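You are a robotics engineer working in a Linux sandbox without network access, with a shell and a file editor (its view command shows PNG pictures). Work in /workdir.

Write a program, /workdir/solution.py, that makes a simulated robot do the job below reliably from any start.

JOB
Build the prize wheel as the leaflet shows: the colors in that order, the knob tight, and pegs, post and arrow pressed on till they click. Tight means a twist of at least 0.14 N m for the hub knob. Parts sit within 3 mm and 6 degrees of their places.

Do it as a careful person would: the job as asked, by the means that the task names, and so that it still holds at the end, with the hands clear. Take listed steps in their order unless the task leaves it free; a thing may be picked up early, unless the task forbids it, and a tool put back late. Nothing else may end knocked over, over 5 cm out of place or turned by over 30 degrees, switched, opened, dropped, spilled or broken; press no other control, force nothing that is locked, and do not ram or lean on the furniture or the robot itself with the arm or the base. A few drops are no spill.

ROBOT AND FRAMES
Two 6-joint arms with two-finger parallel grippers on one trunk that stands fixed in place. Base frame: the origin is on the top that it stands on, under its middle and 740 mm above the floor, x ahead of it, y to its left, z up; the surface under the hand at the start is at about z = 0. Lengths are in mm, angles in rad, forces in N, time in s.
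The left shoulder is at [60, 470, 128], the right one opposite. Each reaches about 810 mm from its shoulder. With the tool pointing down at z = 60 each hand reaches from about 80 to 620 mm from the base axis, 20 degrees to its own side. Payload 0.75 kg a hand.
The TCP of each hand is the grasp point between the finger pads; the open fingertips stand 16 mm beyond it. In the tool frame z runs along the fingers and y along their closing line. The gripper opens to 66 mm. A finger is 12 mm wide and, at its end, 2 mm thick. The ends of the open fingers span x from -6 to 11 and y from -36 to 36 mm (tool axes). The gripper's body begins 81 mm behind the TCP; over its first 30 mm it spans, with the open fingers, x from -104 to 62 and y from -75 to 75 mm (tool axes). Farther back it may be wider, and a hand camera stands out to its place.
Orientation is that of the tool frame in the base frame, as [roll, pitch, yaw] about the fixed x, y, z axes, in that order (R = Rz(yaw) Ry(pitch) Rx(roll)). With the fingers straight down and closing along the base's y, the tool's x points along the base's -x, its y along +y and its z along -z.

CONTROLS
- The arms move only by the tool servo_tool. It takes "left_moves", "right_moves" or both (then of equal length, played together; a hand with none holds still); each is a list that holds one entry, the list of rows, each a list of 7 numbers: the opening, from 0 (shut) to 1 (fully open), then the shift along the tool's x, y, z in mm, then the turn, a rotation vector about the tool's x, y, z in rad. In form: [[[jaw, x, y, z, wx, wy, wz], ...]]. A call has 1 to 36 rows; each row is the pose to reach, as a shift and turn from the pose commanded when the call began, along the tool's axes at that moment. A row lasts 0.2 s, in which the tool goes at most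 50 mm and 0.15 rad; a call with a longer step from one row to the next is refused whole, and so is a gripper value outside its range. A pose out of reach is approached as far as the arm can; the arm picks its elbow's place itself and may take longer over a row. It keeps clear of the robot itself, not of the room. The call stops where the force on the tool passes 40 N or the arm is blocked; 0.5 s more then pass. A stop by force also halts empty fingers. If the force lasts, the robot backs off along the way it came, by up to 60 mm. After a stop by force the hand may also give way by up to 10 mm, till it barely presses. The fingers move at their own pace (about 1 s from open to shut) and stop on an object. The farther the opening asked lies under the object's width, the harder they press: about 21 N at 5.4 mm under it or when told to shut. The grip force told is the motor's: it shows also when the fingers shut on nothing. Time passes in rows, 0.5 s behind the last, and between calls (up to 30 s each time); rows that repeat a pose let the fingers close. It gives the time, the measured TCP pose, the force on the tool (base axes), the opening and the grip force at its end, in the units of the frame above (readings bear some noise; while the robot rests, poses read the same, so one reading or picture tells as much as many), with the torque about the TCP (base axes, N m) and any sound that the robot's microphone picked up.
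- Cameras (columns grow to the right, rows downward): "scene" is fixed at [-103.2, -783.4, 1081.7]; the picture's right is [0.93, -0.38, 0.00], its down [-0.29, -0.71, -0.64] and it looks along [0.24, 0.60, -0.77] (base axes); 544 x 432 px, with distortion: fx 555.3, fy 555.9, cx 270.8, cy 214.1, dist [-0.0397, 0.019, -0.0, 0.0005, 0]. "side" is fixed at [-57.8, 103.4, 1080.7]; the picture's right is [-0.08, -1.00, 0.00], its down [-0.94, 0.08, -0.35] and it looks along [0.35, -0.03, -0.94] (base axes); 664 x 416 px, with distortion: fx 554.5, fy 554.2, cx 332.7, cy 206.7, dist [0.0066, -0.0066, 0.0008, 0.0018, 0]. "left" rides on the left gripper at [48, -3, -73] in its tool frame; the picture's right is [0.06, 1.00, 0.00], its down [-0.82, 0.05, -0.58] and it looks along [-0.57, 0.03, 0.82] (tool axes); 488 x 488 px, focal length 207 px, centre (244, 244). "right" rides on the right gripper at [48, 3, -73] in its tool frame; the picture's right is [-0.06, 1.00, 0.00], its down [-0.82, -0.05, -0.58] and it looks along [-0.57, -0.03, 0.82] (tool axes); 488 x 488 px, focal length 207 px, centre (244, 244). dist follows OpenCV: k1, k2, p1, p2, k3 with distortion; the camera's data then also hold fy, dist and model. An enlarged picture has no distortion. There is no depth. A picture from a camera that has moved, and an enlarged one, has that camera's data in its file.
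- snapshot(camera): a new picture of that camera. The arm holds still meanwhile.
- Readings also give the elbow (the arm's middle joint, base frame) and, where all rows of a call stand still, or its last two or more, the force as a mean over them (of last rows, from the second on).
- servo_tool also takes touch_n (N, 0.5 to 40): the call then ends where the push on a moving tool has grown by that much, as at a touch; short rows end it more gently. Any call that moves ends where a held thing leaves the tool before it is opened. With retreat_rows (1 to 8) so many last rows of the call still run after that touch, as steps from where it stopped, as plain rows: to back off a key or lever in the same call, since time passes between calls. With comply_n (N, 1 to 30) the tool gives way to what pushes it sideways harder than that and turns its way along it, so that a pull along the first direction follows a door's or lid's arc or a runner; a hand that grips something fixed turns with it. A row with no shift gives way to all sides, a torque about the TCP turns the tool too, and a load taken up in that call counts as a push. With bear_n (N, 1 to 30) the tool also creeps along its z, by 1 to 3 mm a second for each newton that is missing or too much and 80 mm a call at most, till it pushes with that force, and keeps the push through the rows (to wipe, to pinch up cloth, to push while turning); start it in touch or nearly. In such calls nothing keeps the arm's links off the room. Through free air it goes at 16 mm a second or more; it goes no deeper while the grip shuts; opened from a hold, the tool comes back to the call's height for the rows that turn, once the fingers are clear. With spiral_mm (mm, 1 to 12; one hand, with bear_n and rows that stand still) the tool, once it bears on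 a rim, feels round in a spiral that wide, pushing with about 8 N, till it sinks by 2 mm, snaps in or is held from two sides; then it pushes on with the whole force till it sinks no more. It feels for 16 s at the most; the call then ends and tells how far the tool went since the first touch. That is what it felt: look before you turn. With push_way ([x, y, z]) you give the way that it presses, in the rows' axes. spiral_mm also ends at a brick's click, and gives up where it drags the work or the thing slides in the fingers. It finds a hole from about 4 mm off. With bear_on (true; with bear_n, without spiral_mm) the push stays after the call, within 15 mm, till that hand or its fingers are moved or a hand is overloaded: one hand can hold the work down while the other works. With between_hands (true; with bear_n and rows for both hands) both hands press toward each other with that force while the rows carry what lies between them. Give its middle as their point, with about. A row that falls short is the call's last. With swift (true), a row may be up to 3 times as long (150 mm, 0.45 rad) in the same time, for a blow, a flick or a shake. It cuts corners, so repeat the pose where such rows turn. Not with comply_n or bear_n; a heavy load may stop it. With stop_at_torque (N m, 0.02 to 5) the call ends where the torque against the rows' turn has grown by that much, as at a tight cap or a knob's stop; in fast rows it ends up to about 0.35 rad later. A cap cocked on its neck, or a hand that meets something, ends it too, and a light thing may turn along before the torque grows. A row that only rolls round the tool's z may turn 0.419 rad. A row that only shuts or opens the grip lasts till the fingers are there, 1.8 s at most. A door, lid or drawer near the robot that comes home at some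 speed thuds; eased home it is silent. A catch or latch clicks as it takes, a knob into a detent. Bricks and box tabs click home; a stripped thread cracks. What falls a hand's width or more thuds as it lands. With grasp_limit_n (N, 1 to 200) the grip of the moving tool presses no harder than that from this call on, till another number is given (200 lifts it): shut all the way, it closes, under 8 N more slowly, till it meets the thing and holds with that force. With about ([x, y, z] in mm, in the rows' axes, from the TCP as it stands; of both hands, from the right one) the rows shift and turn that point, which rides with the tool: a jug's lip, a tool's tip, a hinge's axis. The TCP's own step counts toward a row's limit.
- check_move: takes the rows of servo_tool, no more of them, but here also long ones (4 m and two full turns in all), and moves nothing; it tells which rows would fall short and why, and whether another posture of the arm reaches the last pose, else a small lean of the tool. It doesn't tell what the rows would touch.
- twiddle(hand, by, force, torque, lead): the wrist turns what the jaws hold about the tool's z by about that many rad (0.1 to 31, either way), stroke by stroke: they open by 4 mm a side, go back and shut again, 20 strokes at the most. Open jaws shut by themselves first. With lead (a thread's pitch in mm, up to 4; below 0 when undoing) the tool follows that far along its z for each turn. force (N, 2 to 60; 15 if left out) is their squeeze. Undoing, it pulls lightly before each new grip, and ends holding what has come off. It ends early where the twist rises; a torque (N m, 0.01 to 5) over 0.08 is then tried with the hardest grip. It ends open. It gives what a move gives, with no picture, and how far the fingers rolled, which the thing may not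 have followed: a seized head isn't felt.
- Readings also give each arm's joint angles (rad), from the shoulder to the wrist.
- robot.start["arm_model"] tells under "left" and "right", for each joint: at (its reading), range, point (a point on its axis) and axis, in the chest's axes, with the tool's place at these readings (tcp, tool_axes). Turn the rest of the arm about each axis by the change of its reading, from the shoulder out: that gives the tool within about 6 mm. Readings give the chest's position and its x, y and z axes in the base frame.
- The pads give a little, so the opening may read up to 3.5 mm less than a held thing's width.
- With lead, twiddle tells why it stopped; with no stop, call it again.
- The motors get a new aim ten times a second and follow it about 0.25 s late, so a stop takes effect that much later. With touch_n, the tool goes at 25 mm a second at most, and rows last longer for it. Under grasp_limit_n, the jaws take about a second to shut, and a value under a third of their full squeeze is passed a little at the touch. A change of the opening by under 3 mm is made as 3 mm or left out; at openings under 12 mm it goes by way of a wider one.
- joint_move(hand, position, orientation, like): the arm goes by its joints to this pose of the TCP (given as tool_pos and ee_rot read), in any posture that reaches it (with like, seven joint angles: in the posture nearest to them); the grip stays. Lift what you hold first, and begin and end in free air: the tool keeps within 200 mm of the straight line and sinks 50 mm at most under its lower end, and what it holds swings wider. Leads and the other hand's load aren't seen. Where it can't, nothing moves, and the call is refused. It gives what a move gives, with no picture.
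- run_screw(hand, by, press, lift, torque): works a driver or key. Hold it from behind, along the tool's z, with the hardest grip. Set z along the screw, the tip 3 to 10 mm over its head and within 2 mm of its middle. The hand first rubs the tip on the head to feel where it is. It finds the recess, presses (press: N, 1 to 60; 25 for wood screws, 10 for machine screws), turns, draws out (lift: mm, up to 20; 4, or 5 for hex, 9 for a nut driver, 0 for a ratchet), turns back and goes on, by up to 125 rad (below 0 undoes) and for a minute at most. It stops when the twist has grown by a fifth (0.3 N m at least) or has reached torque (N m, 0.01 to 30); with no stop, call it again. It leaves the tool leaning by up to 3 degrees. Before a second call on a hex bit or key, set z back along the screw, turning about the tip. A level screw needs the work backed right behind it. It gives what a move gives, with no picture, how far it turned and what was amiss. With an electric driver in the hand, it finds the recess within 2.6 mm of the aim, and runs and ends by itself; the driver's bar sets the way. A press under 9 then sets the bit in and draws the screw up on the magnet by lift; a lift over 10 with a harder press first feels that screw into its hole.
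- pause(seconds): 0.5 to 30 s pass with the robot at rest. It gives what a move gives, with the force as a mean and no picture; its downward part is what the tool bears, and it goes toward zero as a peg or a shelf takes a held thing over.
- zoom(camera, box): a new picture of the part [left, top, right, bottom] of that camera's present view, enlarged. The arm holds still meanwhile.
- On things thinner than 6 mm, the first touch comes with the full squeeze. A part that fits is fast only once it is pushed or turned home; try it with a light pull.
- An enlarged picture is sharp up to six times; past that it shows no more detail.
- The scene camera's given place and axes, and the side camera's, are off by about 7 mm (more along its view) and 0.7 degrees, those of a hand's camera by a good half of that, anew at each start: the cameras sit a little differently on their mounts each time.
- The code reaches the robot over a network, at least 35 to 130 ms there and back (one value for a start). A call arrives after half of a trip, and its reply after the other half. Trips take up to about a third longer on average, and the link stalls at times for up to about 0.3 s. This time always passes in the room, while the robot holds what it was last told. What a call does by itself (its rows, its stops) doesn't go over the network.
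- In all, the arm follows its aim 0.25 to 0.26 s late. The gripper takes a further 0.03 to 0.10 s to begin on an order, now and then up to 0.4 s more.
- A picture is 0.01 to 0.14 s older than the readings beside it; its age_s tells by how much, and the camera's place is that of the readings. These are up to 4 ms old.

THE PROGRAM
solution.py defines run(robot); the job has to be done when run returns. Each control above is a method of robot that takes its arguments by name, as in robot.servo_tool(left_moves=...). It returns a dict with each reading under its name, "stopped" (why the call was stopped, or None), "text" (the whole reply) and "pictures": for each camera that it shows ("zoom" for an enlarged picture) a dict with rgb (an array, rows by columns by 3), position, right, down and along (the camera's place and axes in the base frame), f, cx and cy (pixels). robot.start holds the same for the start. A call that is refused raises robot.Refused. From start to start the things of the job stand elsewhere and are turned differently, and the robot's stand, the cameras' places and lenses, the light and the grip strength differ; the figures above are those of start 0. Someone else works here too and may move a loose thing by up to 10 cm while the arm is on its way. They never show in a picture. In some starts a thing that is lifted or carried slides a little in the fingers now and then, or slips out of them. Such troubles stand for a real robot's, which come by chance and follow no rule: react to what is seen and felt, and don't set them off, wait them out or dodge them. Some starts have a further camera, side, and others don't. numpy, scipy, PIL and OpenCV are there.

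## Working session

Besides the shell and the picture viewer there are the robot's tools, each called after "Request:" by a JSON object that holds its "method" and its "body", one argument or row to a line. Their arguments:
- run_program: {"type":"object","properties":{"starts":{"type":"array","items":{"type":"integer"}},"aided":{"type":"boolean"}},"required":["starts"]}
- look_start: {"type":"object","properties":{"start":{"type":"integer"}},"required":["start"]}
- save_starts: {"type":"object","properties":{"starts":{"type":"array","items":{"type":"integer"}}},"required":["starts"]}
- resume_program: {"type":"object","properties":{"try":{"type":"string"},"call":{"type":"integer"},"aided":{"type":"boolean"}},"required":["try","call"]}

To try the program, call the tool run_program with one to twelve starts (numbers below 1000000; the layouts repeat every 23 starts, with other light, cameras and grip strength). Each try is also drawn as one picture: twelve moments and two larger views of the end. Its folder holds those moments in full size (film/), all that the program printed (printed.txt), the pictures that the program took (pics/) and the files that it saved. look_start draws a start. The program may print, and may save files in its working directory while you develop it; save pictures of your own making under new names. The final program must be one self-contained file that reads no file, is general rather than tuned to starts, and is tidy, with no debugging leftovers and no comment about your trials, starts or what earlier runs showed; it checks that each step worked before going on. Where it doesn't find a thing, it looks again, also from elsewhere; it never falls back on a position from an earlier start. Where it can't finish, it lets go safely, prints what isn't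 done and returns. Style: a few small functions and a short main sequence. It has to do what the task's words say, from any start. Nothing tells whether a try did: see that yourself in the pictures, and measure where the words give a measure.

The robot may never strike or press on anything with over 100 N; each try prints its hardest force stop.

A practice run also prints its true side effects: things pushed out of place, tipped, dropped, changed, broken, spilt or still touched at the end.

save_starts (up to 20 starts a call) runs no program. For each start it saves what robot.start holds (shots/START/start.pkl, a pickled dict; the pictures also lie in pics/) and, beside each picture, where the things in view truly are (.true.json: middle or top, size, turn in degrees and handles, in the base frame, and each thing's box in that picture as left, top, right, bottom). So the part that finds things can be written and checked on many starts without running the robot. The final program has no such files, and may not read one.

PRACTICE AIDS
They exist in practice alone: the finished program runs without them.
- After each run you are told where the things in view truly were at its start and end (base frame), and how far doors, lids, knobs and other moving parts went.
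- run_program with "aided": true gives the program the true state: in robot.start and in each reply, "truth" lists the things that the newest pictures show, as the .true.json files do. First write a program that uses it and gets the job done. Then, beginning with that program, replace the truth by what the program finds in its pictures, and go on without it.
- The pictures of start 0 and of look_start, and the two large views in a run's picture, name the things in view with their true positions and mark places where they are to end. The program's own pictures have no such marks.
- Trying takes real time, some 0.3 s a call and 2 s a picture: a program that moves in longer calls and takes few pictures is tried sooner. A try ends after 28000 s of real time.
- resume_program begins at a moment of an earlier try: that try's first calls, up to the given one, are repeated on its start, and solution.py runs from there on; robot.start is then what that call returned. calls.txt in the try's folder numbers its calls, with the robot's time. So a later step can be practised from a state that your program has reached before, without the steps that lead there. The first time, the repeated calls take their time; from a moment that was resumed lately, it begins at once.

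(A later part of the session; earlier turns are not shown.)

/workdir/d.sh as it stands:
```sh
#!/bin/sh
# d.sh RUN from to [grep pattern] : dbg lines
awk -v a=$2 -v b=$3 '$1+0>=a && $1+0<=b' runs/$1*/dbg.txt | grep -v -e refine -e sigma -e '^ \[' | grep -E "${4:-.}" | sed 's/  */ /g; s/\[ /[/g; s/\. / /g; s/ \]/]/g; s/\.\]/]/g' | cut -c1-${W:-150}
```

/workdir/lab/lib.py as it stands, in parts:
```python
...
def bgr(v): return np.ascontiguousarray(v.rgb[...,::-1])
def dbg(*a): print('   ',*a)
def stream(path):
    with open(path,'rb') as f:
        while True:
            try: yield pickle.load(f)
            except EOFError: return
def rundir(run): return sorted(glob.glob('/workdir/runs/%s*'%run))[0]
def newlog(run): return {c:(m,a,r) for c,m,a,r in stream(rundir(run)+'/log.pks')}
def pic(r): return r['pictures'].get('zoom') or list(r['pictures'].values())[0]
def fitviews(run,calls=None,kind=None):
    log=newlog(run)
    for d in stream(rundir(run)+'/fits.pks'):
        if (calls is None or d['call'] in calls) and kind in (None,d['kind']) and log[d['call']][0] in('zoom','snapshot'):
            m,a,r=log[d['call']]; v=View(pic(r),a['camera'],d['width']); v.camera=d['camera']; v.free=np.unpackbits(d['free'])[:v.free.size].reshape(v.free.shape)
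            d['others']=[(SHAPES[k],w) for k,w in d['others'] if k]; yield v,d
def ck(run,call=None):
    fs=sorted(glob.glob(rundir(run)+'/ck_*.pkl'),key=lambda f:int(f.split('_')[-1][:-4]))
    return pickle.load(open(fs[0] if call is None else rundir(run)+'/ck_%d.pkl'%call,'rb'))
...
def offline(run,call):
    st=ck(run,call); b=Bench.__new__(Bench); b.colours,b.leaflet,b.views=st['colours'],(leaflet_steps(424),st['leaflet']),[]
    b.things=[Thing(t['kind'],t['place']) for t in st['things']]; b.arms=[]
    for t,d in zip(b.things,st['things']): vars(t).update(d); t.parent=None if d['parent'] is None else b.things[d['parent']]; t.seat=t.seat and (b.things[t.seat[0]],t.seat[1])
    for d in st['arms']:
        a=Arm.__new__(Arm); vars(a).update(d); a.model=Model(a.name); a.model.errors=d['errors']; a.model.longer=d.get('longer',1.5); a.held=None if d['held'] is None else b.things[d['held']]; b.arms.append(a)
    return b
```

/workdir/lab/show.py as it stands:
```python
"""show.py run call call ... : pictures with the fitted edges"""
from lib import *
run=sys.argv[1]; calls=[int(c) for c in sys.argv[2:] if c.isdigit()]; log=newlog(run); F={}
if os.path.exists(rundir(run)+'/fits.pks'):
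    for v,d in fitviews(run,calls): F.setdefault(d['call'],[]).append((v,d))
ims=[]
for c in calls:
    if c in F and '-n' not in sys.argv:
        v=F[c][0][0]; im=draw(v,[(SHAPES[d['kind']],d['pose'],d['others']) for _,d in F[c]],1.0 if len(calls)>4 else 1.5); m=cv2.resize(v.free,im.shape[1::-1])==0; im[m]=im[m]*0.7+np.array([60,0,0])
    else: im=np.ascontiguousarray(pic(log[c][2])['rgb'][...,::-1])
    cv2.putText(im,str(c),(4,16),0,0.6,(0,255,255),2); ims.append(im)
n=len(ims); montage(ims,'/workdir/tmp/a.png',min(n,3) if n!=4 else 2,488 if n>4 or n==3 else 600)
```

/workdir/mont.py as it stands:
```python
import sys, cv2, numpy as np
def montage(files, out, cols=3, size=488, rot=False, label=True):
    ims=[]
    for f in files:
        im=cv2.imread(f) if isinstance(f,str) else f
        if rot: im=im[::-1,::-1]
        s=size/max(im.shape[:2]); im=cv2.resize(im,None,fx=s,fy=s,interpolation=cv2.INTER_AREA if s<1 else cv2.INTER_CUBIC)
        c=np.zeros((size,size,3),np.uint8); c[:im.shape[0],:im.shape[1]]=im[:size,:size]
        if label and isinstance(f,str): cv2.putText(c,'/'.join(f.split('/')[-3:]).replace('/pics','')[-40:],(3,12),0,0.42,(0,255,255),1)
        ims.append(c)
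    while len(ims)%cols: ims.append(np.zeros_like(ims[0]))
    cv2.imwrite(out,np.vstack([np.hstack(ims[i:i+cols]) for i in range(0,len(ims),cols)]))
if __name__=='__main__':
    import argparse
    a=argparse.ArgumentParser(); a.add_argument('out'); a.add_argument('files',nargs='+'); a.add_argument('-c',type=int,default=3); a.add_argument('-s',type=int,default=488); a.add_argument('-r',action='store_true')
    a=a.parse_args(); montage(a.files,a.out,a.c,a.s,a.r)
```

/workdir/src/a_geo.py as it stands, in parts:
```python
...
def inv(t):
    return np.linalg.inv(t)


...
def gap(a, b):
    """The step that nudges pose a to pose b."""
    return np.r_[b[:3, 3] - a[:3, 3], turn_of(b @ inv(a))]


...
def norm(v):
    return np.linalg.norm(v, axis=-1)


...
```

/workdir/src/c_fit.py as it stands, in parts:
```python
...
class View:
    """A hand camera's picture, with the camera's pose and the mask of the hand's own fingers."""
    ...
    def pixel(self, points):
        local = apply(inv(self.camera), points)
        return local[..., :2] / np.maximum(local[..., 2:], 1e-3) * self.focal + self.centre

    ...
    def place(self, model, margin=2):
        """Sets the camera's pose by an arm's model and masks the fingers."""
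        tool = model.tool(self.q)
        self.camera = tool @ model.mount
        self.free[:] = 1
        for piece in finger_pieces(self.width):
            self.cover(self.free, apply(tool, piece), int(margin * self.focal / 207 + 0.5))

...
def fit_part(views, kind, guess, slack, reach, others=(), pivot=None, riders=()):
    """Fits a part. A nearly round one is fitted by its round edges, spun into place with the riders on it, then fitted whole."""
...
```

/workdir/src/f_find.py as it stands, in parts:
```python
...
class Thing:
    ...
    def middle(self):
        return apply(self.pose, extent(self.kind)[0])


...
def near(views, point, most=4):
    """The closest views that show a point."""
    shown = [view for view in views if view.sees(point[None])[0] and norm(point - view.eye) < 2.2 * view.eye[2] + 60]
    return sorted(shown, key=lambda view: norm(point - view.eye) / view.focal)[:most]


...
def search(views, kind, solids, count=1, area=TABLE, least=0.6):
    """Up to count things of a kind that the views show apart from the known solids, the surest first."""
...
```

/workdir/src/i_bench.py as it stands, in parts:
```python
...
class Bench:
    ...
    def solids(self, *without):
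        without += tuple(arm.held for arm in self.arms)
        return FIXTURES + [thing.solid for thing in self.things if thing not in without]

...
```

```bash
cd /workdir; for r in 036_start2 036_start4 036_start6; do echo == $r; ./d.sh $r 0 1100 'seat .*wedge|down|TROUBLE' | awk '/wedge/{print last; print} {last=/down/?substr($0,1,32):""}' | grep . | cut -c1-90 | paste -sd' ' | sed 's/ \([0-9]* down\)/\n\1/g'; done; ./d.sh 036_start4 1085 1111 | cut -c1-70
```

```text
== 036_start2

350 down [-0.11 1.13 -1.45] [-4  353 seat red wedge 102 0.8 [0.36 -1.08 4.74 0.03 -0.02 -0]  353 TROUBLE the red wedge is not on its seat  367 seat red wedge 194 0.96 [1.39 0.66 -1.39 0 0.03 0.01] 
409 down [0.28 0.64 -0.22] [-0.  412 seat orange wedge 119 0.9 [0.84 0.74 -0.13 0.04 0.05 0] 
454 down [0.76 -0.06 -0.04] [-2  457 seat green wedge 119 0.93 [0.7 -0.36 -1.13 -0 0.06 -0] 
506 down [-0.05 -1.11 -0.34] [-  509 seat blue wedge 123 0.9 [1.94 0.17 0.79 0.02 -0.08 -0.01] 
587 down [-0.32 0.41 0.03] [-4.  590 seat purple wedge 126 0.98 [1.38 0.57 -1.03 0.03 0.01 0] 
619 down [0.03 -1.5 0.17] [-4.8  622 seat yellow wedge 120 0.96 [0.97 0.38 -0.91 0.01 0.01 -0]
== 036_start4

359 down [-0.56 0.08 -0.42] [2.  362 seat yellow wedge 124 0.96 [1.49 0.82 -0.47 0.01 -0 0] 
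389 down [-0.69 1.93 -0.48] [-3  392 seat blue wedge 138 0.85 [1.42 1.33 2.72 0.05 -0.08 0.01]  392 TROUBLE the blue wedge is not on its seat  407 seat blue wedge 185 0.91 [0.56 -0.32 0.17 0.01 0.04 -0] 
540 down [0.82 -1.65 -0.62] [-0  543 seat red wedge 124 0.95 [1.16 -0.43 -0.38 0.02 0.01 -0.01] 
649 down [0.71 -0.8 -1.09] [-4.  652 seat purple wedge 109 0.85 [0.49 -0.63 3.5 -0.07 -0.02 0.01]  652 TROUBLE the purple wedge is not on its seat  666 seat purple wedge 224 0.85 [0.49 0.48 1.95 0.06 0.03 0.02] 
710 down [-0.39 0.6 -0.76] [-2.  713 seat orange wedge 134 0.8 [-0.37 0.17 4.14 0.01 0.02 -0.01]  713 TROUBLE the orange wedge is not on its seat  726 seat orange wedge 187 0.98 [0.78 0 -0.62 -0 0.01 -0.01] 
757 down [-0.24 1.16 -2.17] [-4  760 seat green wedge 110 0.89 [0.66 -0.39 -1.15 -0.01 0 -0.02] 
786 down [-0.45 -0.24 -0.37] [-  789 seat purple wedge 124 0.92 [0.87 0.81 1.55 -0.03 0.01 -0]
== 036_start6

332 down [-1.28 0.91 -0.43] [-1  335 seat purple wedge 130 0.98 [1.48 0.62 -0.61 0.04 -0 -0.01] 
389 down [0.01 1.52 -0.74] [-6.  392 seat orange wedge 129 0.97 [1.22 0.23 -0.2 -0 0.01 -0]  430 TROUBLE the green wedge has slid too far in the hand  448 seat green wedge 135 0.64 [-0.51 0.37 -0.63 0.1 0.03 -0] 
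533 down [-0.48 0.35 1.2] [0.9,  536 seat red wedge 120 0.94 [1.16 -0.02 -1.01 0.01 -0.01 -0.01] 
558 down [-0.18 1.75 -2.95] [7.  561 seat blue wedge 109 0.87 [0.56 -0.45 2.33 -0.03 0 0]  561 TROUBLE the blue wedge is not on its seat  576 seat blue wedge 187 0.92 [1.24 -0.28 -0.73 -0.03 0.02 -0.03] 
600 down [0.54 0.25 -0.37] [4.1  603 seat yellow wedge 122 0.98 [0.84 -0.59 -0.68 0.01 0.02 -0.01]  603 TROUBLE no hand can take the green wedge  617 seat green wedge 130 0.61 [-0.45 0.11 -0.2 0.06 0.02 -0]
1086 hold peg 71 1.0 [0.05 -0.04 -0.07 -0 -0.01 -0.01] 11.7
1087 locate disc 113 0.93 [-0.66 1.43 0.65 -0 0.01 -0]
1089 hold peg 69 0.93 [-1.03 -0.1 4.65 -0 0.08 -0.02] 11.7
1090 locate disc 156 0.85 [0.09 0.68 0.52 0 0 -0.01]
1099 hover 8 4.79 [0.35 0.08 -0.11]
1101 push 3 [-0.55 -0.61 4.8] [-6.1, 2.0, 6.4]
1102 push 6 [-0.45 -0.27 4.51] [-11.2, 4.0, 8.9]
1103 push 9 [0.3 0.2 4.24] [0.3, -1.1, 13.7]
1104 push 12 [-3.42 0.62 -1.62] [0.1, 2.4, 9.4]
1105 push 15 [-4.09 0.37 -7.09] [4.2, 0.3, 14.3]
1106 push 18 [-5.65 -0.19 -14.68] [5.3, 0.5, 17.0]
1107 push 21 [-5.09 0.16 -14.94] [-1.6, 3.3, 24.0]
1108 push 24 [-4.99 0.43 -15.24] [4.8, 1.2, 25.9]
1109 push 27 [-5 0.37 -15.44] [-2.6, 4.4, 28.2]
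1110 push 30 [-5 0.35 -15.54] [-1.2, 1.7, 30.8]
1111 RETRY peg
```

```bash
cd /workdir; cat runs/036_start{2,4,6}/dbg.txt runs/030*/dbg.txt | grep ' sink ' | sed 's/[][]/ /g' | awk '{printf "%.1f ", $5}' | tr ' ' '\n' | sort -n | paste -sd' '; ./d.sh 036_start6 412 432 | cut -c1-110; ./d.sh 036_start6 1031 1080 | cut -c1-110; cat runs/036_start{2,4,6}/dbg.txt | grep ' hover ' | awk '{print $3}' | sort -n | uniq -c | paste -sd' ' | sed 's/  */ /g'
```

```text
-4.6 -3.9 -3.7 -2.6 -2.6 -2.4 -1.7 -1.7 -1.6 -1.5 -1.3 -1.3 -1.2 -1.1 -1.1 -1.1 -1.1 -1.1 -0.8 -0.7 -0.7 -0.7 -0.6 -0.5 -0.5 -0.4 -0.4 -0.4 -0.3 -0.3 -0.2 -0.1 -0.1 -0.1 -0.1 -0.1 -0.1 -0.1 -0.0 -0.0 -0.0 0.1 0.1 0.2 0.2 0.2 0.2 0.3 0.3 0.3 0.3 0.3 0.3 0.4 0.4 0.5 0.5 0.5 0.5 0.6 0.6 0.7 0.7 0.7 0.7 0.7 0.7 0.7 0.7 0.7 0.8 0.8 0.8 0.8 0.8 0.9 0.9 0.9 1.0 62.5 64.8 65.4 67.5 69.5 69.8 71.6 73.9
 414 examine green wedge 213 1.0 [-0.81 1.15 -0.87 0 -0 0]
 417 examine green wedge 188 0.85 [0.14 0.35 0.36 -0 0 -0]
 420 hover 2 4.95 [0.04 -0.66 0.01]
 421 sink [1.22 0.55 -3.72]
 422 grip 50.2 24.0
 424 hold green wedge 200 0.99 [0.62 -0.02 -0.61 -0.01 -0.01 0] 50.2
 426 hold green wedge 198 0.99 [0.1 0.03 0.11 -0 -0 -0] 50.2
 427 locate disc 327 0.89 [0.04 -0.21 0.5 -0 0 -0]
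 429 hold green wedge 199 1.0 [0.07 -0.01 -0.18 0.01 0.01 0] 50.2
 430 locate disc 255 0.94 [-0.14 0.11 1.09 -0 -0.01 -0]
 430 TROUBLE the green wedge has slid too far in the hand
 430 CHECKPOINT trouble cpu 183
1031 CHECKPOINT post cpu 270
1055 plan arrow left 3 1.7 
1057 examine arrow 275 0.9 [0.33 -0.54 -1.3 -0 0 -0.01]
1060 examine arrow 250 0.83 [-0.49 0.05 0.2 -0 0 -0]
1063 hover 2 3.33 [0.31 -0.23 -0.06]
1064 sink [-0.05 -0.03 -1.07]
1065 grip 15.5 24.4
1067 hold arrow 252 0.97 [1.44 -0.21 -1.39 0.01 0 0.01] 15.5
1070 hold arrow 243 0.95 [0.78 -0.13 -2.22 -0 0.04 0] 15.5
1071 locate base 102 0.94 [0.43 0.17 -0.4 -0 -0 0]
1073 hold arrow 232 0.91 [-0.05 -0.02 0.08 0.01 0 -0] 15.5
1074 locate base 136 0.9 [-0.21 -0.21 -0.11 -0 0 -0]
1074 TROUBLE the arrow has slid too far in the hand
1074 CHECKPOINT trouble cpu 272
1076 FURTHER there is no room for the arrow
1078 FURTHER there is no room for the arrow
1080 FURTHER there is no room for the arrow
 30 0 37 1 27 2 14 3 5 4 4 5 5 6 4 7 3 8 2 9 1 10 3 11 1 12 1 13 1 14 1 16 1 17 1 23
```

```bash
cd /workdir/lab; cat > h1.py <<'E'
from lib import *
import re,collections
S=collections.defaultdict(list)
for f in glob.glob('/workdir/runs/03[0-9]*/dbg.txt'):
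    acc=None
    for l in open(f):
        if ' grip ' in l: acc=[]; 
        m=re.search(r' hold (?:\w+ )?(\w+) \d+ ([\d.]+) \[(.*?)\]',l)
        if m and acc is not None:
            g=np.array(m[3].split(),float); acc.append(g)
            if len(acc)==1: S[m[1]].append(acc)
        if 'push' in l or 'dip' in l: acc=None
ray=np.array([-0.5,0,0.866]); acr=np.array([0.866,0,0.5])
for k,L in S.items():
    for name,A in (('first',np.array([a[0] for a in L])),('last',np.array([np.sum(a,0) for a in L]))):
        print('%-8s %-5s n=%2d along %.2f+-%.2f across %.2f+-%.2f y %.2f+-%.2f pitch %.3f+-%.3f'%(k,name,len(A),*[f(v) for v in (A[:,:3]@ray,A[:,:3]@acr,A[:,1],A[:,4]) for f in (np.mean,np.std)]))
for k in('arrow','post'): print(k,[np.round(np.cumsum(a,0)[:,:3]@ray,1) for a in S[k]])
E
python3 h1.py
```

```text
peg      first n=35 along -0.21+-0.60 across 0.11+-0.72 y -0.08+-0.28 pitch -0.004+-0.014
peg      last  n=35 along -0.31+-0.88 across 0.14+-0.73 y -0.09+-0.27 pitch -0.002+-0.023
post     first n= 2 along 1.92+-0.28 across 1.31+-0.33 y -0.23+-0.03 pitch 0.010+-0.000
post     last  n= 2 along 0.99+-0.73 across 1.05+-0.16 y -0.31+-0.15 pitch 0.010+-0.010
arrow    first n= 2 along -1.60+-0.32 across 0.47+-0.09 y -0.20+-0.01 pitch 0.010+-0.010
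arrow    last  n= 2 along -1.82+-2.33 across -0.07+-0.19 y -0.28+-0.07 pitch 0.020+-0.020
bearing  first n= 6 along -0.71+-0.54 across 0.78+-0.97 y 0.12+-0.14 pitch 0.025+-0.021
bearing  last  n= 6 along -0.93+-0.54 across 0.71+-1.05 y 0.09+-0.10 pitch 0.015+-0.025
disc     first n=13 along -0.21+-0.14 across 0.31+-0.12 y 0.06+-0.15 pitch -0.005+-0.005
disc     last  n=13 along -0.21+-0.14 across 0.31+-0.12 y 0.05+-0.17 pitch -0.005+-0.005
knob     first n= 6 along -0.42+-0.25 across 0.41+-0.28 y -0.06+-0.06 pitch -0.002+-0.004
knob     last  n= 6 along -0.42+-0.27 across 0.45+-0.29 y -0.08+-0.04 pitch -0.003+-0.005
wedge    first n=37 along -0.03+-0.84 across -0.12+-0.78 y -0.11+-0.41 pitch -0.007+-0.023
wedge    last  n=37 along -0.27+-0.77 across -0.08+-0.79 y -0.11+-0.34 pitch -0.002+-0.025
arrow [array([-1.3,  0.5]), array([-1.9, -4.2, -4.1])]
post [array([1.6, 0.3]), array([2.2, 1.5, 1.7])]
```

```bash
cd /workdir/lab; python3 show.py 036_start6 1057 1060 1067 1073
```

```text
(no output)
```

View /workdir/tmp/a.png

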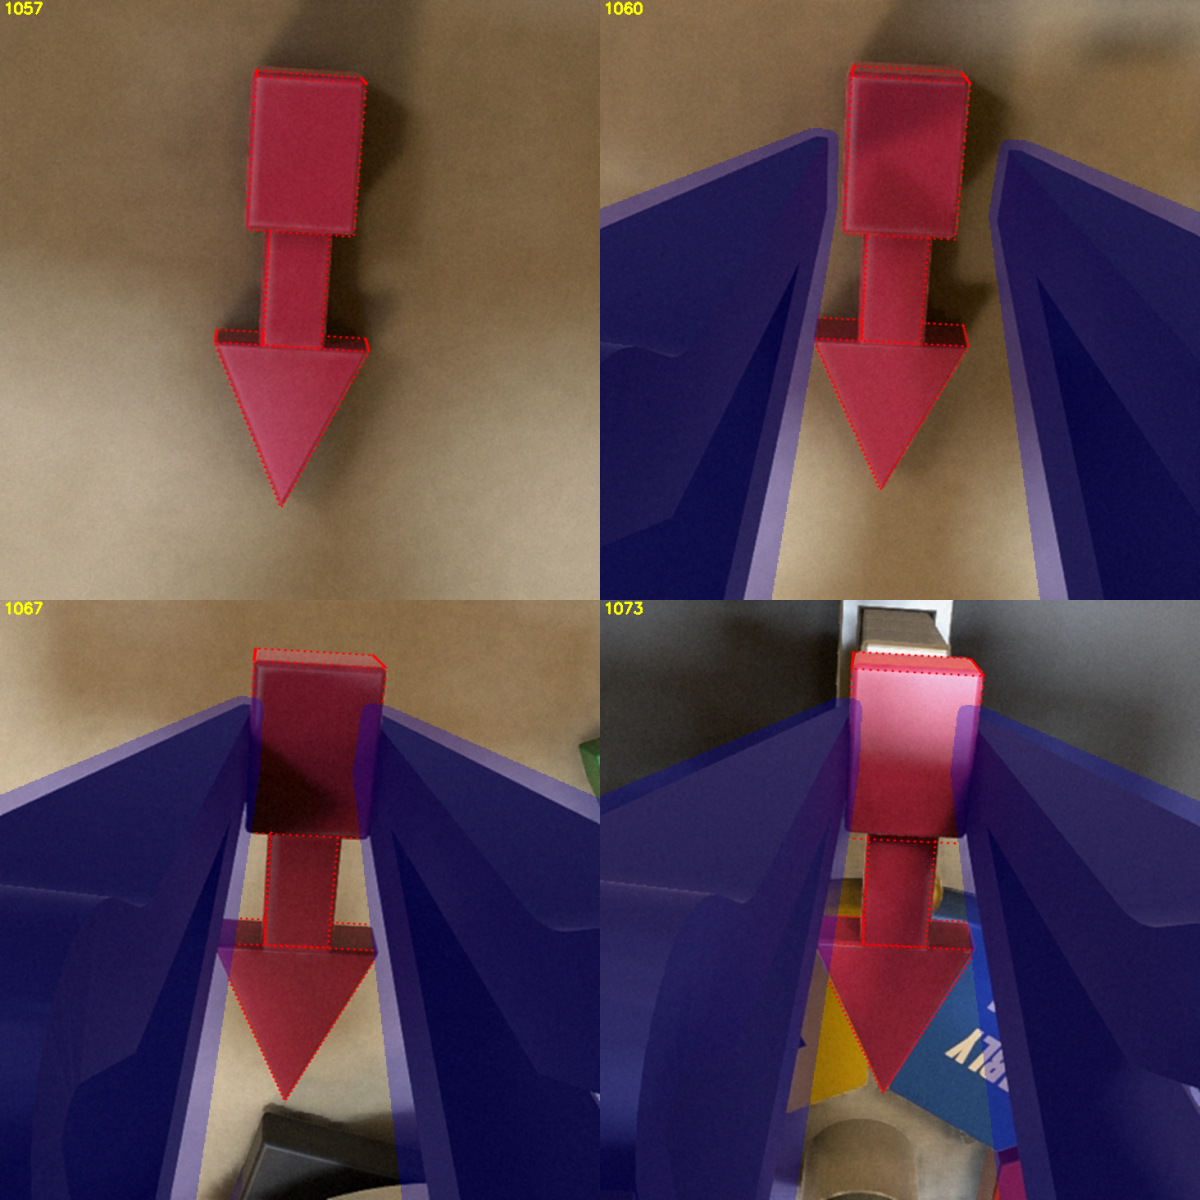

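```bash
cd /workdir/lab; cat > h2.py <<'E'
from lib import *
import collections
ray=np.array([-0.5,0,0.866]); acr=np.array([0.866,0,0.5])
def holds(run):
    log=newlog(run); grips=[int(l.split()[0]) for l in open(rundir(run)+'/dbg.txt') if ' grip ' in l and 'TEXT' not in l]
    stops=[int(l.split()[0]) for l in open(rundir(run)+'/dbg.txt') if ' push ' in l]
    G=collections.defaultdict(dict)
    for v,d in fitviews(run):
        if d['pivot'] is not None:
            g=max([c for c in grips if c<d['call']],default=None)
            if g and not any(g<s<d['call'] for s in stops): G[g].setdefault(d['call'],(v,d))
    return [list(g.values()) for g in G.values()]
if __name__=='__main__':
  H=[(r,h) for r in ['036_start2','036_start4','036_start6','033_start1','032_start1','030_start1','030_start3'] for h in holds(r)]
  for slack,reach in (((2.5,.6,2.5,.01,.12,.04),4),((.4,.4,.4,.007,.01,.02),2.5),((.2,.3,.2,.005,.005,.012),2.5)):
    S=collections.defaultdict(list); print(slack)
    for run,h in H:
        d0=h[0][1]; kind=d0['kind']; anchor=inv(d0['pivot'])@d0['guess']; seq=[]
        for v,d in h:
            r=fit_part([v],kind,d['pivot']@anchor,slack,reach,pivot=d['pivot']); g=gap(anchor,inv(d['pivot'])@r.pose)
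            seq.append([g[:3]@ray,g[:3]@acr,g[1],g[4]*100,r.share])
        seq=np.array(seq); S[kind].append(seq)
        if slack[0]<0.3 and (seq[:,4].min()<0.85 or np.ptp(seq[:,:2],axis=0).max()>1.2 or kind in('arrow','post')): print('   ',run,kind,[d['call'] for v,d in h],np.round(seq.T[[0,1,4]],2).tolist())
    for k,L in S.items():
        A=np.concatenate(L); D=np.concatenate([s-s.mean(0) for s in L])
        print('  %-8s mean'%k,np.round(A.mean(0),2),'sd',np.round(A.std(0),2),'within',np.round(D.std(0),2))
E
python3 h2.py
```

```text
(2.5, 0.6, 2.5, 0.01, 0.12, 0.04)
  bearing  mean [-0.77  0.33  0.48  1.54  0.99] sd [0.46 1.25 0.22 2.08 0.01] within [0.16 0.12 0.12 1.4  0.01]
  disc     mean [0.01 0.07 0.08 0.13 0.95] sd [0.13 0.17 0.29 0.07 0.02] within [0.09 0.14 0.19 0.06 0.01]
  knob     mean [-0.54  0.2  -0.15  2.96  1.  ] sd [0.58 0.27 0.27 1.2  0.  ] within [0.2  0.18 0.16 0.3  0.  ]
  wedge    mean [ 0.12 -0.1   0.1  -0.67  0.97] sd [0.86 0.48 0.69 2.64 0.05] within [0.61 0.23 0.36 1.77 0.04]
  peg      mean [-0.38  0.03 -0.13 -0.69  0.99] sd [0.77 0.81 0.64 2.31 0.06] within [0.53 0.4  0.42 1.74 0.05]
  post     mean [ 0.68  0.73 -0.35  0.42  0.95] sd [1.66 0.37 0.1  0.9  0.04] within [1.6  0.37 0.1  0.83 0.04]
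  arrow    mean [-1.85  0.18 -0.45  1.3   0.95] sd [1.29 0.22 0.5  1.64 0.05] within [0.85 0.21 0.5  1.59 0.03]
(0.4, 0.4, 0.4, 0.007, 0.01, 0.02)
  bearing  mean [-0.38  0.08  0.35  0.82  0.92] sd [0.44 0.81 0.2  1.8  0.17] within [0.36 0.31 0.17 1.37 0.11]
  disc     mean [0.01 0.07 0.08 0.13 0.95] sd [0.13 0.17 0.29 0.07 0.02] within [0.09 0.14 0.19 0.06 0.01]
  knob     mean [-0.13 -0.03 -0.13  0.56  1.  ] sd [0.35 0.34 0.26 0.22 0.  ] within [0.11 0.19 0.16 0.07 0.  ]
  wedge    mean [ 0.06 -0.1   0.1  -0.28  0.96] sd [0.54 0.46 0.67 0.98 0.07] within [0.31 0.24 0.34 0.6  0.05]
  peg      mean [-0.19  0.1  -0.07 -0.07  0.94] sd [0.26 0.51 0.58 0.33 0.17] within [0.16 0.3  0.35 0.17 0.11]
  post     mean [ 0.13  0.51 -0.44  0.53  0.92] sd [0.33 0.39 0.08 0.57 0.04] within [0.33 0.38 0.07 0.57 0.03]
  arrow    mean [ 0.04 -0.1  -0.1  -0.55  0.87] sd [0.18 0.23 0.33 0.41 0.12] within [0.15 0.23 0.31 0.18 0.06]
(0.2, 0.3, 0.2, 0.005, 0.005, 0.012)
    036_start2 wedge [337, 339, 342] [[0.83, -0.23, -0.25], [0.59, 0.29, 0.43], [1.0, 0.65, 0.6]]
    036_start2 wedge [494, 496, 499] [[-0.05, -0.71, -0.4], [-0.33, 0.13, -0.02], [0.8, 0.81, 0.7]]
    036_start2 peg [695, 697, 700] [[0.02, -0.07, -0.06], [0.06, 0.11, 0.1], [1.0, 0.55, 0.41]]
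    036_start2 peg [725, 728, 731] [[-0.0, -0.1, -0.13], [-0.28, -0.29, -0.3], [0.7, 1.0, 1.0]]
    036_start2 peg [786, 789, 792] [[0.0, -0.24, -0.22], [-0.26, 0.45, 0.12], [0.57, 1.0, 1.0]]
    036_start4 wedge [375, 377, 380] [[-0.14, -0.33, -0.2], [0.04, -0.41, -0.38], [0.99, 0.65, 0.62]]
    036_start4 wedge [632, 634, 637] [[0.01, 0.46, 0.1], [-0.06, -1.33, -1.09], [1.0, 0.99, 0.74]]
    036_start4 wedge [678, 681] [[0.3, 0.17], [0.2, -0.22], [1.0, 0.44]]
    036_start4 peg [901, 904, 907] [[-0.0, -0.01, -0.01], [-0.54, 0.14, -0.04], [1.0, 0.44, 0.24]]
    036_start4 peg [982, 985, 988] [[-0.02, -0.08, -0.06], [0.59, -0.15, 0.09], [0.63, 0.46, 0.52]]
    036_start4 peg [1048, 1051, 1054, 1059] [[0.09, -0.11, -0.07, -0.06], [0.74, 0.1, 0.16, 0.1], [1.0, 0.42, 0.66, 0.51]]
    036_start4 peg [1084, 1086, 1089] [[-0.23, -0.01, -0.41], [0.4, 0.32, 0.4], [1.0, 0.74, 1.0]]
    036_start6 bearing [110, 112, 115] [[0.0, -0.04, -0.04], [0.17, 0.44, 0.3], [0.46, 0.55, 0.55]]
    036_start6 wedge [424, 426, 429, 434] [[-0.79, -0.2, 0.49, -0.52], [-0.18, 0.61, 0.06, 0.01], [0.99, 0.78, 0.82, 1.0]]
    036_start6 wedge [517, 520, 523] [[0.13, -0.11, 0.19], [-0.25, -0.49, -0.23], [0.91, 0.84, 0.9]]
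    036_start6 peg [661, 664, 667] [[-0.05, 0.02, 0.0], [-0.37, -0.17, -0.77], [1.0, 0.69, 1.0]]
    036_start6 peg [819, 822, 825] [[0.02, -0.01, 0.0], [-0.42, -0.07, -0.07], [1.0, 0.3, 0.36]]
    036_start6 peg [877, 880, 883] [[0.12, -0.2, -0.08], [0.23, 0.89, -0.17], [1.0, 1.0, 0.75]]
    036_start6 post [942, 945, 948] [[0.31, -0.17, -0.21], [-0.18, 0.78, 0.72], [0.9, 0.85, 0.89]]
    036_start6 arrow [1067, 1070, 1073] [[-0.07, -0.16, 0.02], [-0.28, -0.32, 0.19], [0.91, 0.73, 0.75]]
    033_start1 post [881, 886] [[-0.04, 0.11], [0.27, 0.24], [0.92, 0.99]]
    033_start1 arrow [911, 915] [[0.03, 0.12], [0.01, -0.16], [0.99, 1.0]]
    032_start1 peg [627, 632] [[-0.0, 0.0], [-0.25, -0.09], [0.83, 0.72]]
  bearing  mean [-0.17 -0.18  0.19  0.18  0.88] sd [0.17 0.3  0.38 0.76 0.2 ] within [0.08 0.08 0.12 0.66 0.02]
  disc     mean [0.   0.07 0.08 0.12 0.95] sd [0.13 0.17 0.29 0.07 0.02] within [0.09 0.14 0.19 0.06 0.01]
  knob     mean [-0.05 -0.07 -0.12  0.14  1.  ] sd [0.24 0.35 0.26 0.13 0.01] within [0.08 0.19 0.16 0.06 0.  ]
  wedge    mean [ 0.04 -0.11  0.1  -0.21  0.94] sd [0.34 0.37 0.61 0.47 0.1 ] within [0.2  0.2  0.31 0.26 0.07]
  peg      mean [-0.07  0.07 -0.04 -0.03  0.9 ] sd [0.1  0.35 0.52 0.17 0.2 ] within [0.07 0.22 0.3  0.08 0.12]
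  post     mean [ 0.    0.37 -0.39  0.23  0.91] sd [0.19 0.35 0.1  0.51 0.05] within [0.19 0.34 0.1  0.5  0.03]
  arrow    mean [-0.01 -0.11 -0.13 -0.33  0.87] sd [0.09 0.19 0.3  0.32 0.12] within [0.06 0.19 0.27 0.13 0.06]
```

```bash
cd /workdir; cat lab/replay.py; W=400 ./d.sh 036_start2 60 70; ./d.sh 036_start2 803 860 | head -20
```

```text
"""replay.py RUN... : feeds the recorded survey to the present code, and compares what it finds with the truth"""
from lib import *
import lib,time
lib.dbg=lambda *a:None
class End(Exception): pass
class Fake:
    def __init__(s,run):
        L=list(stream(rundir(run)+'/log.pks')); s.start=L[0][3]; s.L=L[1:]; s.k=0
    def __getattr__(s,m):
        def f(**a):
            if s.k>=len(s.L) or s.L[s.k][1]!=m: raise End(s.k)
            s.k+=1; return s.L[s.k-1][3]
        return f
for run in sys.argv[1:]:
    t0=time.process_time(); r=Fake(run); b=Bench(r); b.views=survey(b,SURVEY,330,0); ok=calibrate(b); t1=time.process_time(); miss=find_parts(b)
    T={}
    for _,_,_,rep in [(0,0,0,r.start)]+r.L[:r.k]:
        tt=rep.get('truth',[]); tt=tt['things'] if isinstance(tt,dict) else tt
        for t in tt: T[tuple(t['centre'][:2])]=t['name']
    out=[]
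    for t in b.things[1:]:
        d,n=min((norm(t.middle[:2]-c),n) for c,n in T.items())
        if t.kind in('post','arrow') or d>8 or t.share<0.8 or (t.colour and t.colour not in n): out.append('%s(%d,%d)%.2f d=%.0f'%(t,*t.middle[:2],t.share,d))
    print(run,ok,'missing',miss,out,'cpu %.0f %.0f'%(t1-t0,time.process_time()-t1),flush=True)
 60 touch right [315 -75] 0.45 4 [-2.1, -1.6, 13.8]
 67 touch left [300 255] 0.73 4 [-7.3, 8.9, 18.7]
 68 base(339,93)0.00 disc(364,398)0.92 red wedge(335,-141)0.99 orange wedge(291,-247)0.99 green wedge(521,-354)0.99 blue wedge(502,-197)0.96 purple wedge(51,-291)0.95 yellow wedge(125,-135)0.95 arrow(49,125)0.94 knob(197,261)0.96 bearing(205,126)0.96 peg(185,77)0.97 peg(255,-138)0.96 peg(491,-13)0.92 peg(147,150)0.92 peg(488,44)0.89 peg(479,-649)0.82 post(203,373)0.93 []
 68 CHECKPOINT known cpu 159
 68 plan bearing left 133 0.0 
 70 examine bearing 232 0.99 [1.6 -0.02 -0.53 0 0 0]
 803 CHECKPOINT peg cpu 252
 803 plan peg right 5 4.8 
 806 examine peg 54 0.59 [-0.11 0.51 0.01 -0 0 0.03]
 827 found again peg [479.52 -649.76 0] [-65.68 -396.2 6.46] 0.89
 854 TROUBLE no hand can take the peg
 854 CHECKPOINT trouble cpu 269
```

```bash
cd /workdir/lab; cat > sv.py <<'E'
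"""sv.py RUN... : calibrates from the recorded survey and caches views + models in tmp/sv_RUN.pkl"""
from lib import *
import lib
lib.dbg=lambda *a:None
class End(Exception): pass
class Fake:
    def __init__(s,run):
        L=list(stream(rundir(run)+'/log.pks')); s.start=L[0][3]; s.L=L[1:]; s.k=0
    def __getattr__(s,m):
        def f(**a):
            if s.k>=len(s.L) or s.L[s.k][1]!=m: raise End(s.k)
            s.k+=1; return s.L[s.k-1][3]
        return f
def cached(run):
    """bench with the survey views (up to the first touch-off), the run's own models, and the truth"""
    st=ck(run); b=offline(run,st['calls']); M={a.name:a.model for a in b.arms}; T={}; last=None
    for c,m,a,r in stream(rundir(run)+'/log.pks'):
        if c>st['calls']: break
        if m in('snapshot','zoom'):
            v=View(pic(r),a['camera'],66.0); v.place(M[v.arm]); v.call=c; b.views.append(v)
        tt=r.get('truth',[]); tt=tt['things'] if isinstance(tt,dict) else tt
        for t in tt: T[t['name'],tuple(t['centre'][:2])]=t
    return b,list(T.values())
E
cat > sv1.py <<'E'
from sv import *
b,T=cached('036_start2'); print([(t['centre'],t['yaw']) for t in T if 'peg' in t['name']])
ims=[]
for P in ((479,-649,6),(205,423,6),(-66,-396,6),(488,44,6)):
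    P=np.array(P,float); vs=near(b.views,P)
    print(P,[(v.call,int(norm(v.eye-P))) for v in vs])
    for v in (vs+[b.views[0]]*4)[:4]:
        ims.append(cv2.resize(cv2.getRectSubPix(bgr(v),(70,70),tuple(np.clip(v.pixel(P),0,488))),(280,280),interpolation=cv2.INTER_CUBIC))
montage(ims,'/workdir/tmp/a.png',4,280)
E
python3 sv1.py
```

```text
[([203.0, 419.0, 7.0], 32.0), ([145.0, 147.0, 7.0], 92.0), ([485.0, -20.0, 7.0], 93.0), ([183.0, 73.0, 7.0], 15.0), ([483.0, 35.0, 7.0], -110.0), ([249.0, -142.0, 7.0], 133.0)]
[ 479. -649.    6.] [(20, 439)]
[205. 423.   6.] [(5, 339), (17, 361), (30, 684)]
[ -66. -396.    6.] [(15, 671)]
[488.  44.   6.] [(53, 239), (39, 241), (35, 269), (43, 274)]
```

View /workdir/tmp/a.png

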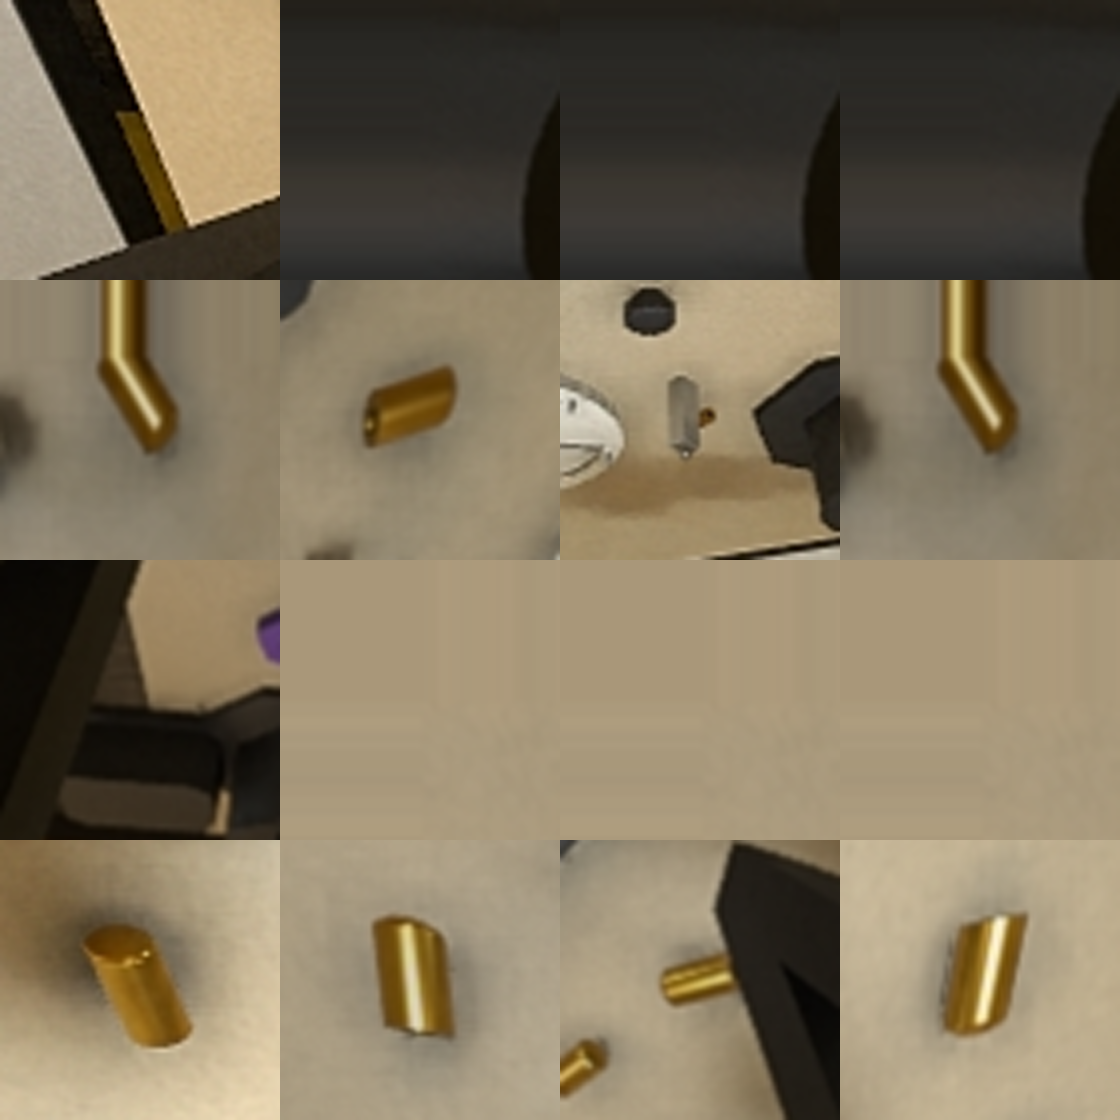

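```bash
cd /workdir/lab; cat > t2.py <<'E'
from lib import *
for run in ['036_start2','036_start4','036_start6']:
  last={}; ch=[]
  for c,m,a,r in stream(rundir(run)+'/log.pks'):
    if m=='zoom':
        T=r['truth']; T=T['things'] if isinstance(T,dict) else T
        for t in T:
            if 'wedge' in t['name'] and t['centre'][2]>40 and t['centre'][2]<50 and last.get(t['name'])!=(t['centre'][2],t['tilt']): print(run[-1],c,t['name'][:6],t['centre'][2],t['tilt'],end=' | '); last[t['name']]=(t['centre'][2],t['tilt'])
            if 'disc' in t['name'] and t['centre'][2]==45:
                if 'y' in last and abs(t['yaw']-last['y'])>2: ch.append((c,t['yaw']-last['y']))
                last['y']=t['yaw']
  print('\n',ch)
E
python3 t2.py; cat > sv2.py <<'E'
from sv import *
b,T=cached('036_start2'); b.things=[t for t in b.things if t.kind not in('peg','post')]
print([('%d,%d %.2f'%(*t.middle[:2],t.share),len(near(b.views,t.middle))) for t in search(b.views,'peg',b.solids(),12,least=0.4)])
E
python3 sv2.py
```

```text
2 353 red we 44.0 0 | 2 412 orange 44.0 0 | 2 457 green  44.0 0 | 2 509 blue w 44.0 0 | 2 590 purple 44.0 0 | 2 622 yellow 44.0 0 | 
 []
4 362 yellow 44.0 0 | 4 392 blue w 44.0 0 | 4 543 red we 44.0 0 | 4 652 purple 44.0 0 | 4 713 orange 44.0 0 | 4 760 green  44.0 0 | 
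 [(760, 3.0), (1113, -8.0)]
6 335 purple 44.0 0 | 6 392 orange 44.0 0 | 6 536 red we 44.0 0 | 6 561 blue w 44.0 0 | 6 603 yellow 44.0 0 | 
 []
[('185,77 0.98', 4), ('255,-138 0.97', 4), ('491,-13 0.92', 4), ('147,150 0.92', 4), ('488,44 0.89', 4), ('479,-649 0.82', 1), ('200,423 0.81', 3), ('454,-649 0.80', 1), ('663,-648 0.80', 1), ('550,-650 0.53', 1)]
```

```bash
cd /workdir; cp -r src bak/src_036; cat sub.py; cat runs/03[0-6]*/dbg.txt | grep ' examine ' | sed -E 's/.*examine ([a-z]+ )?([a-z]+) [0-9]+ ([0-9.]+).*/\3 \2/' | sort -n | awk '$1<0.84' | paste -sd' '; cat runs/03[0-6]*/dbg.txt | grep ' hold ' | sed -E 's/.*hold ([a-z]+ )?([a-z]+) [0-9]+ ([0-9.]+).*/\3 \2/' | sort -n | awk '$1<0.9' | paste -sd' '; cat lab/p1.py | head -40
```

```text
def sub(path, old, new):
    s=open(path).read(); assert s.count(old)==1,(path,old,s.count(old)); open(path,'w').write(s.replace(old,new))
def cut(path, start, end, new):
    s=open(path).read(); a=s.index(start); b=s.index(end,a+1) if end else len(s); open(path,'w').write(s[:a]+new+s[b:])
0.0 peg 0.0 peg 0.0 peg 0.23 disc 0.23 disc 0.24 disc 0.24 disc 0.24 disc 0.24 disc 0.27 disc 0.42 peg 0.45 peg 0.47 peg 0.52 peg 0.59 peg 0.81 peg 0.81 peg 0.83 arrow
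0.7 peg 0.75 peg 0.81 peg 0.81 wedge 0.82 disc 0.83 wedge 0.87 peg 0.87 wedge 0.87 wedge 0.88 peg 0.88 wedge
from lib import *
import json,time
class FA:
    def __init__(s,n): s.name=n; s.model=Model(n); s.width=66; s.load=np.zeros((0,3))
arms=[FA(n) for n in SIDE]
ANG=dict(yellow=30,purple=90,orange=150,green=-150,red=-90,blue=-30)
def scene(s):
    T={}
    for f in glob.glob(f'/workdir/shots/{s}/pics/*.true.json'):
        j=json.load(open(f))
        for t in [v for v in j.values() if isinstance(v,list)][0]: T[t['name'],tuple(t['centre'])]=t
    out=[]
    for (k,c),t in T.items():
        a=np.radians(t['yaw']); kind=[x for x in SHAPES if x in k.split()][0]
        w=flat(*c[:2],a-np.pi/2*(kind=='wedge'))
        if kind=='peg': w=w@LYING
        if kind=='arrow': w=w@pose((-22.6,0,0))
        th=Thing(kind,w); th.colour=k.split()[0] if kind=='wedge' else None; out.append(th)
    return out
if __name__=='__main__':
  for s in map(int,sys.argv[1:]):
    th=scene(s); get=lambda k:[t for t in th if t.kind==k]; base=get('base')[0]; disc=get('disc')[0]
    for k,w in (('post',flat(170,400,0.3)),('arrow',flat(250,470,1))):
        if not get(k): th.append(Thing(k,w))
    leaf=(leaflet_steps(424),flat(540,0)@LEANING); print('start',s); free=list(range(6))
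    for k in ('bearing','disc','knob','wedge','peg','post','arrow'):
        for t in get(k):
            t0=time.time(); par=disc if k in('wedge','peg') else base
            seats={'bearing':[flat(*AXLE,a,18) for a in TURNS],'disc':[flat(*AXLE,a,30) for a in TURNS[::4]],'knob':[flat(*AXLE,a,61) for a in TURNS],
              'wedge':[flat(0,0,np.radians(ANG.get(t.colour,0)))@pose((85.3,0,7.5),Y*0.1)@pose(-X*25.5)],'peg':[flat(*STUDS[j],a,12) for j in free for a in TURNS],
              'post':[flat(*SOCKET,a,18) for a in (0,np.pi)],'arrow':[flat(*SOCKET,np.pi,72.5)]}[k]
            room=Room(FIXTURES+[leaf]+[o.solid for o in th if o is not t])
            for tr in range(3):
                try: arm,grip,w,fin=plan(room,arms,t,[par.pose@x for x in seats])
                except Trouble as e: print('   !!',e,t.pose[:2,3]); w=par.pose@seats[0]; break
                t.pose=w
                if fin: break
            t.pose=w
            if k=='disc': t.pose=base.pose@seats[0]
            if k=='wedge': t.pose=w@pose(turn=-Y*.1)@pose(-Z*2.5)
```

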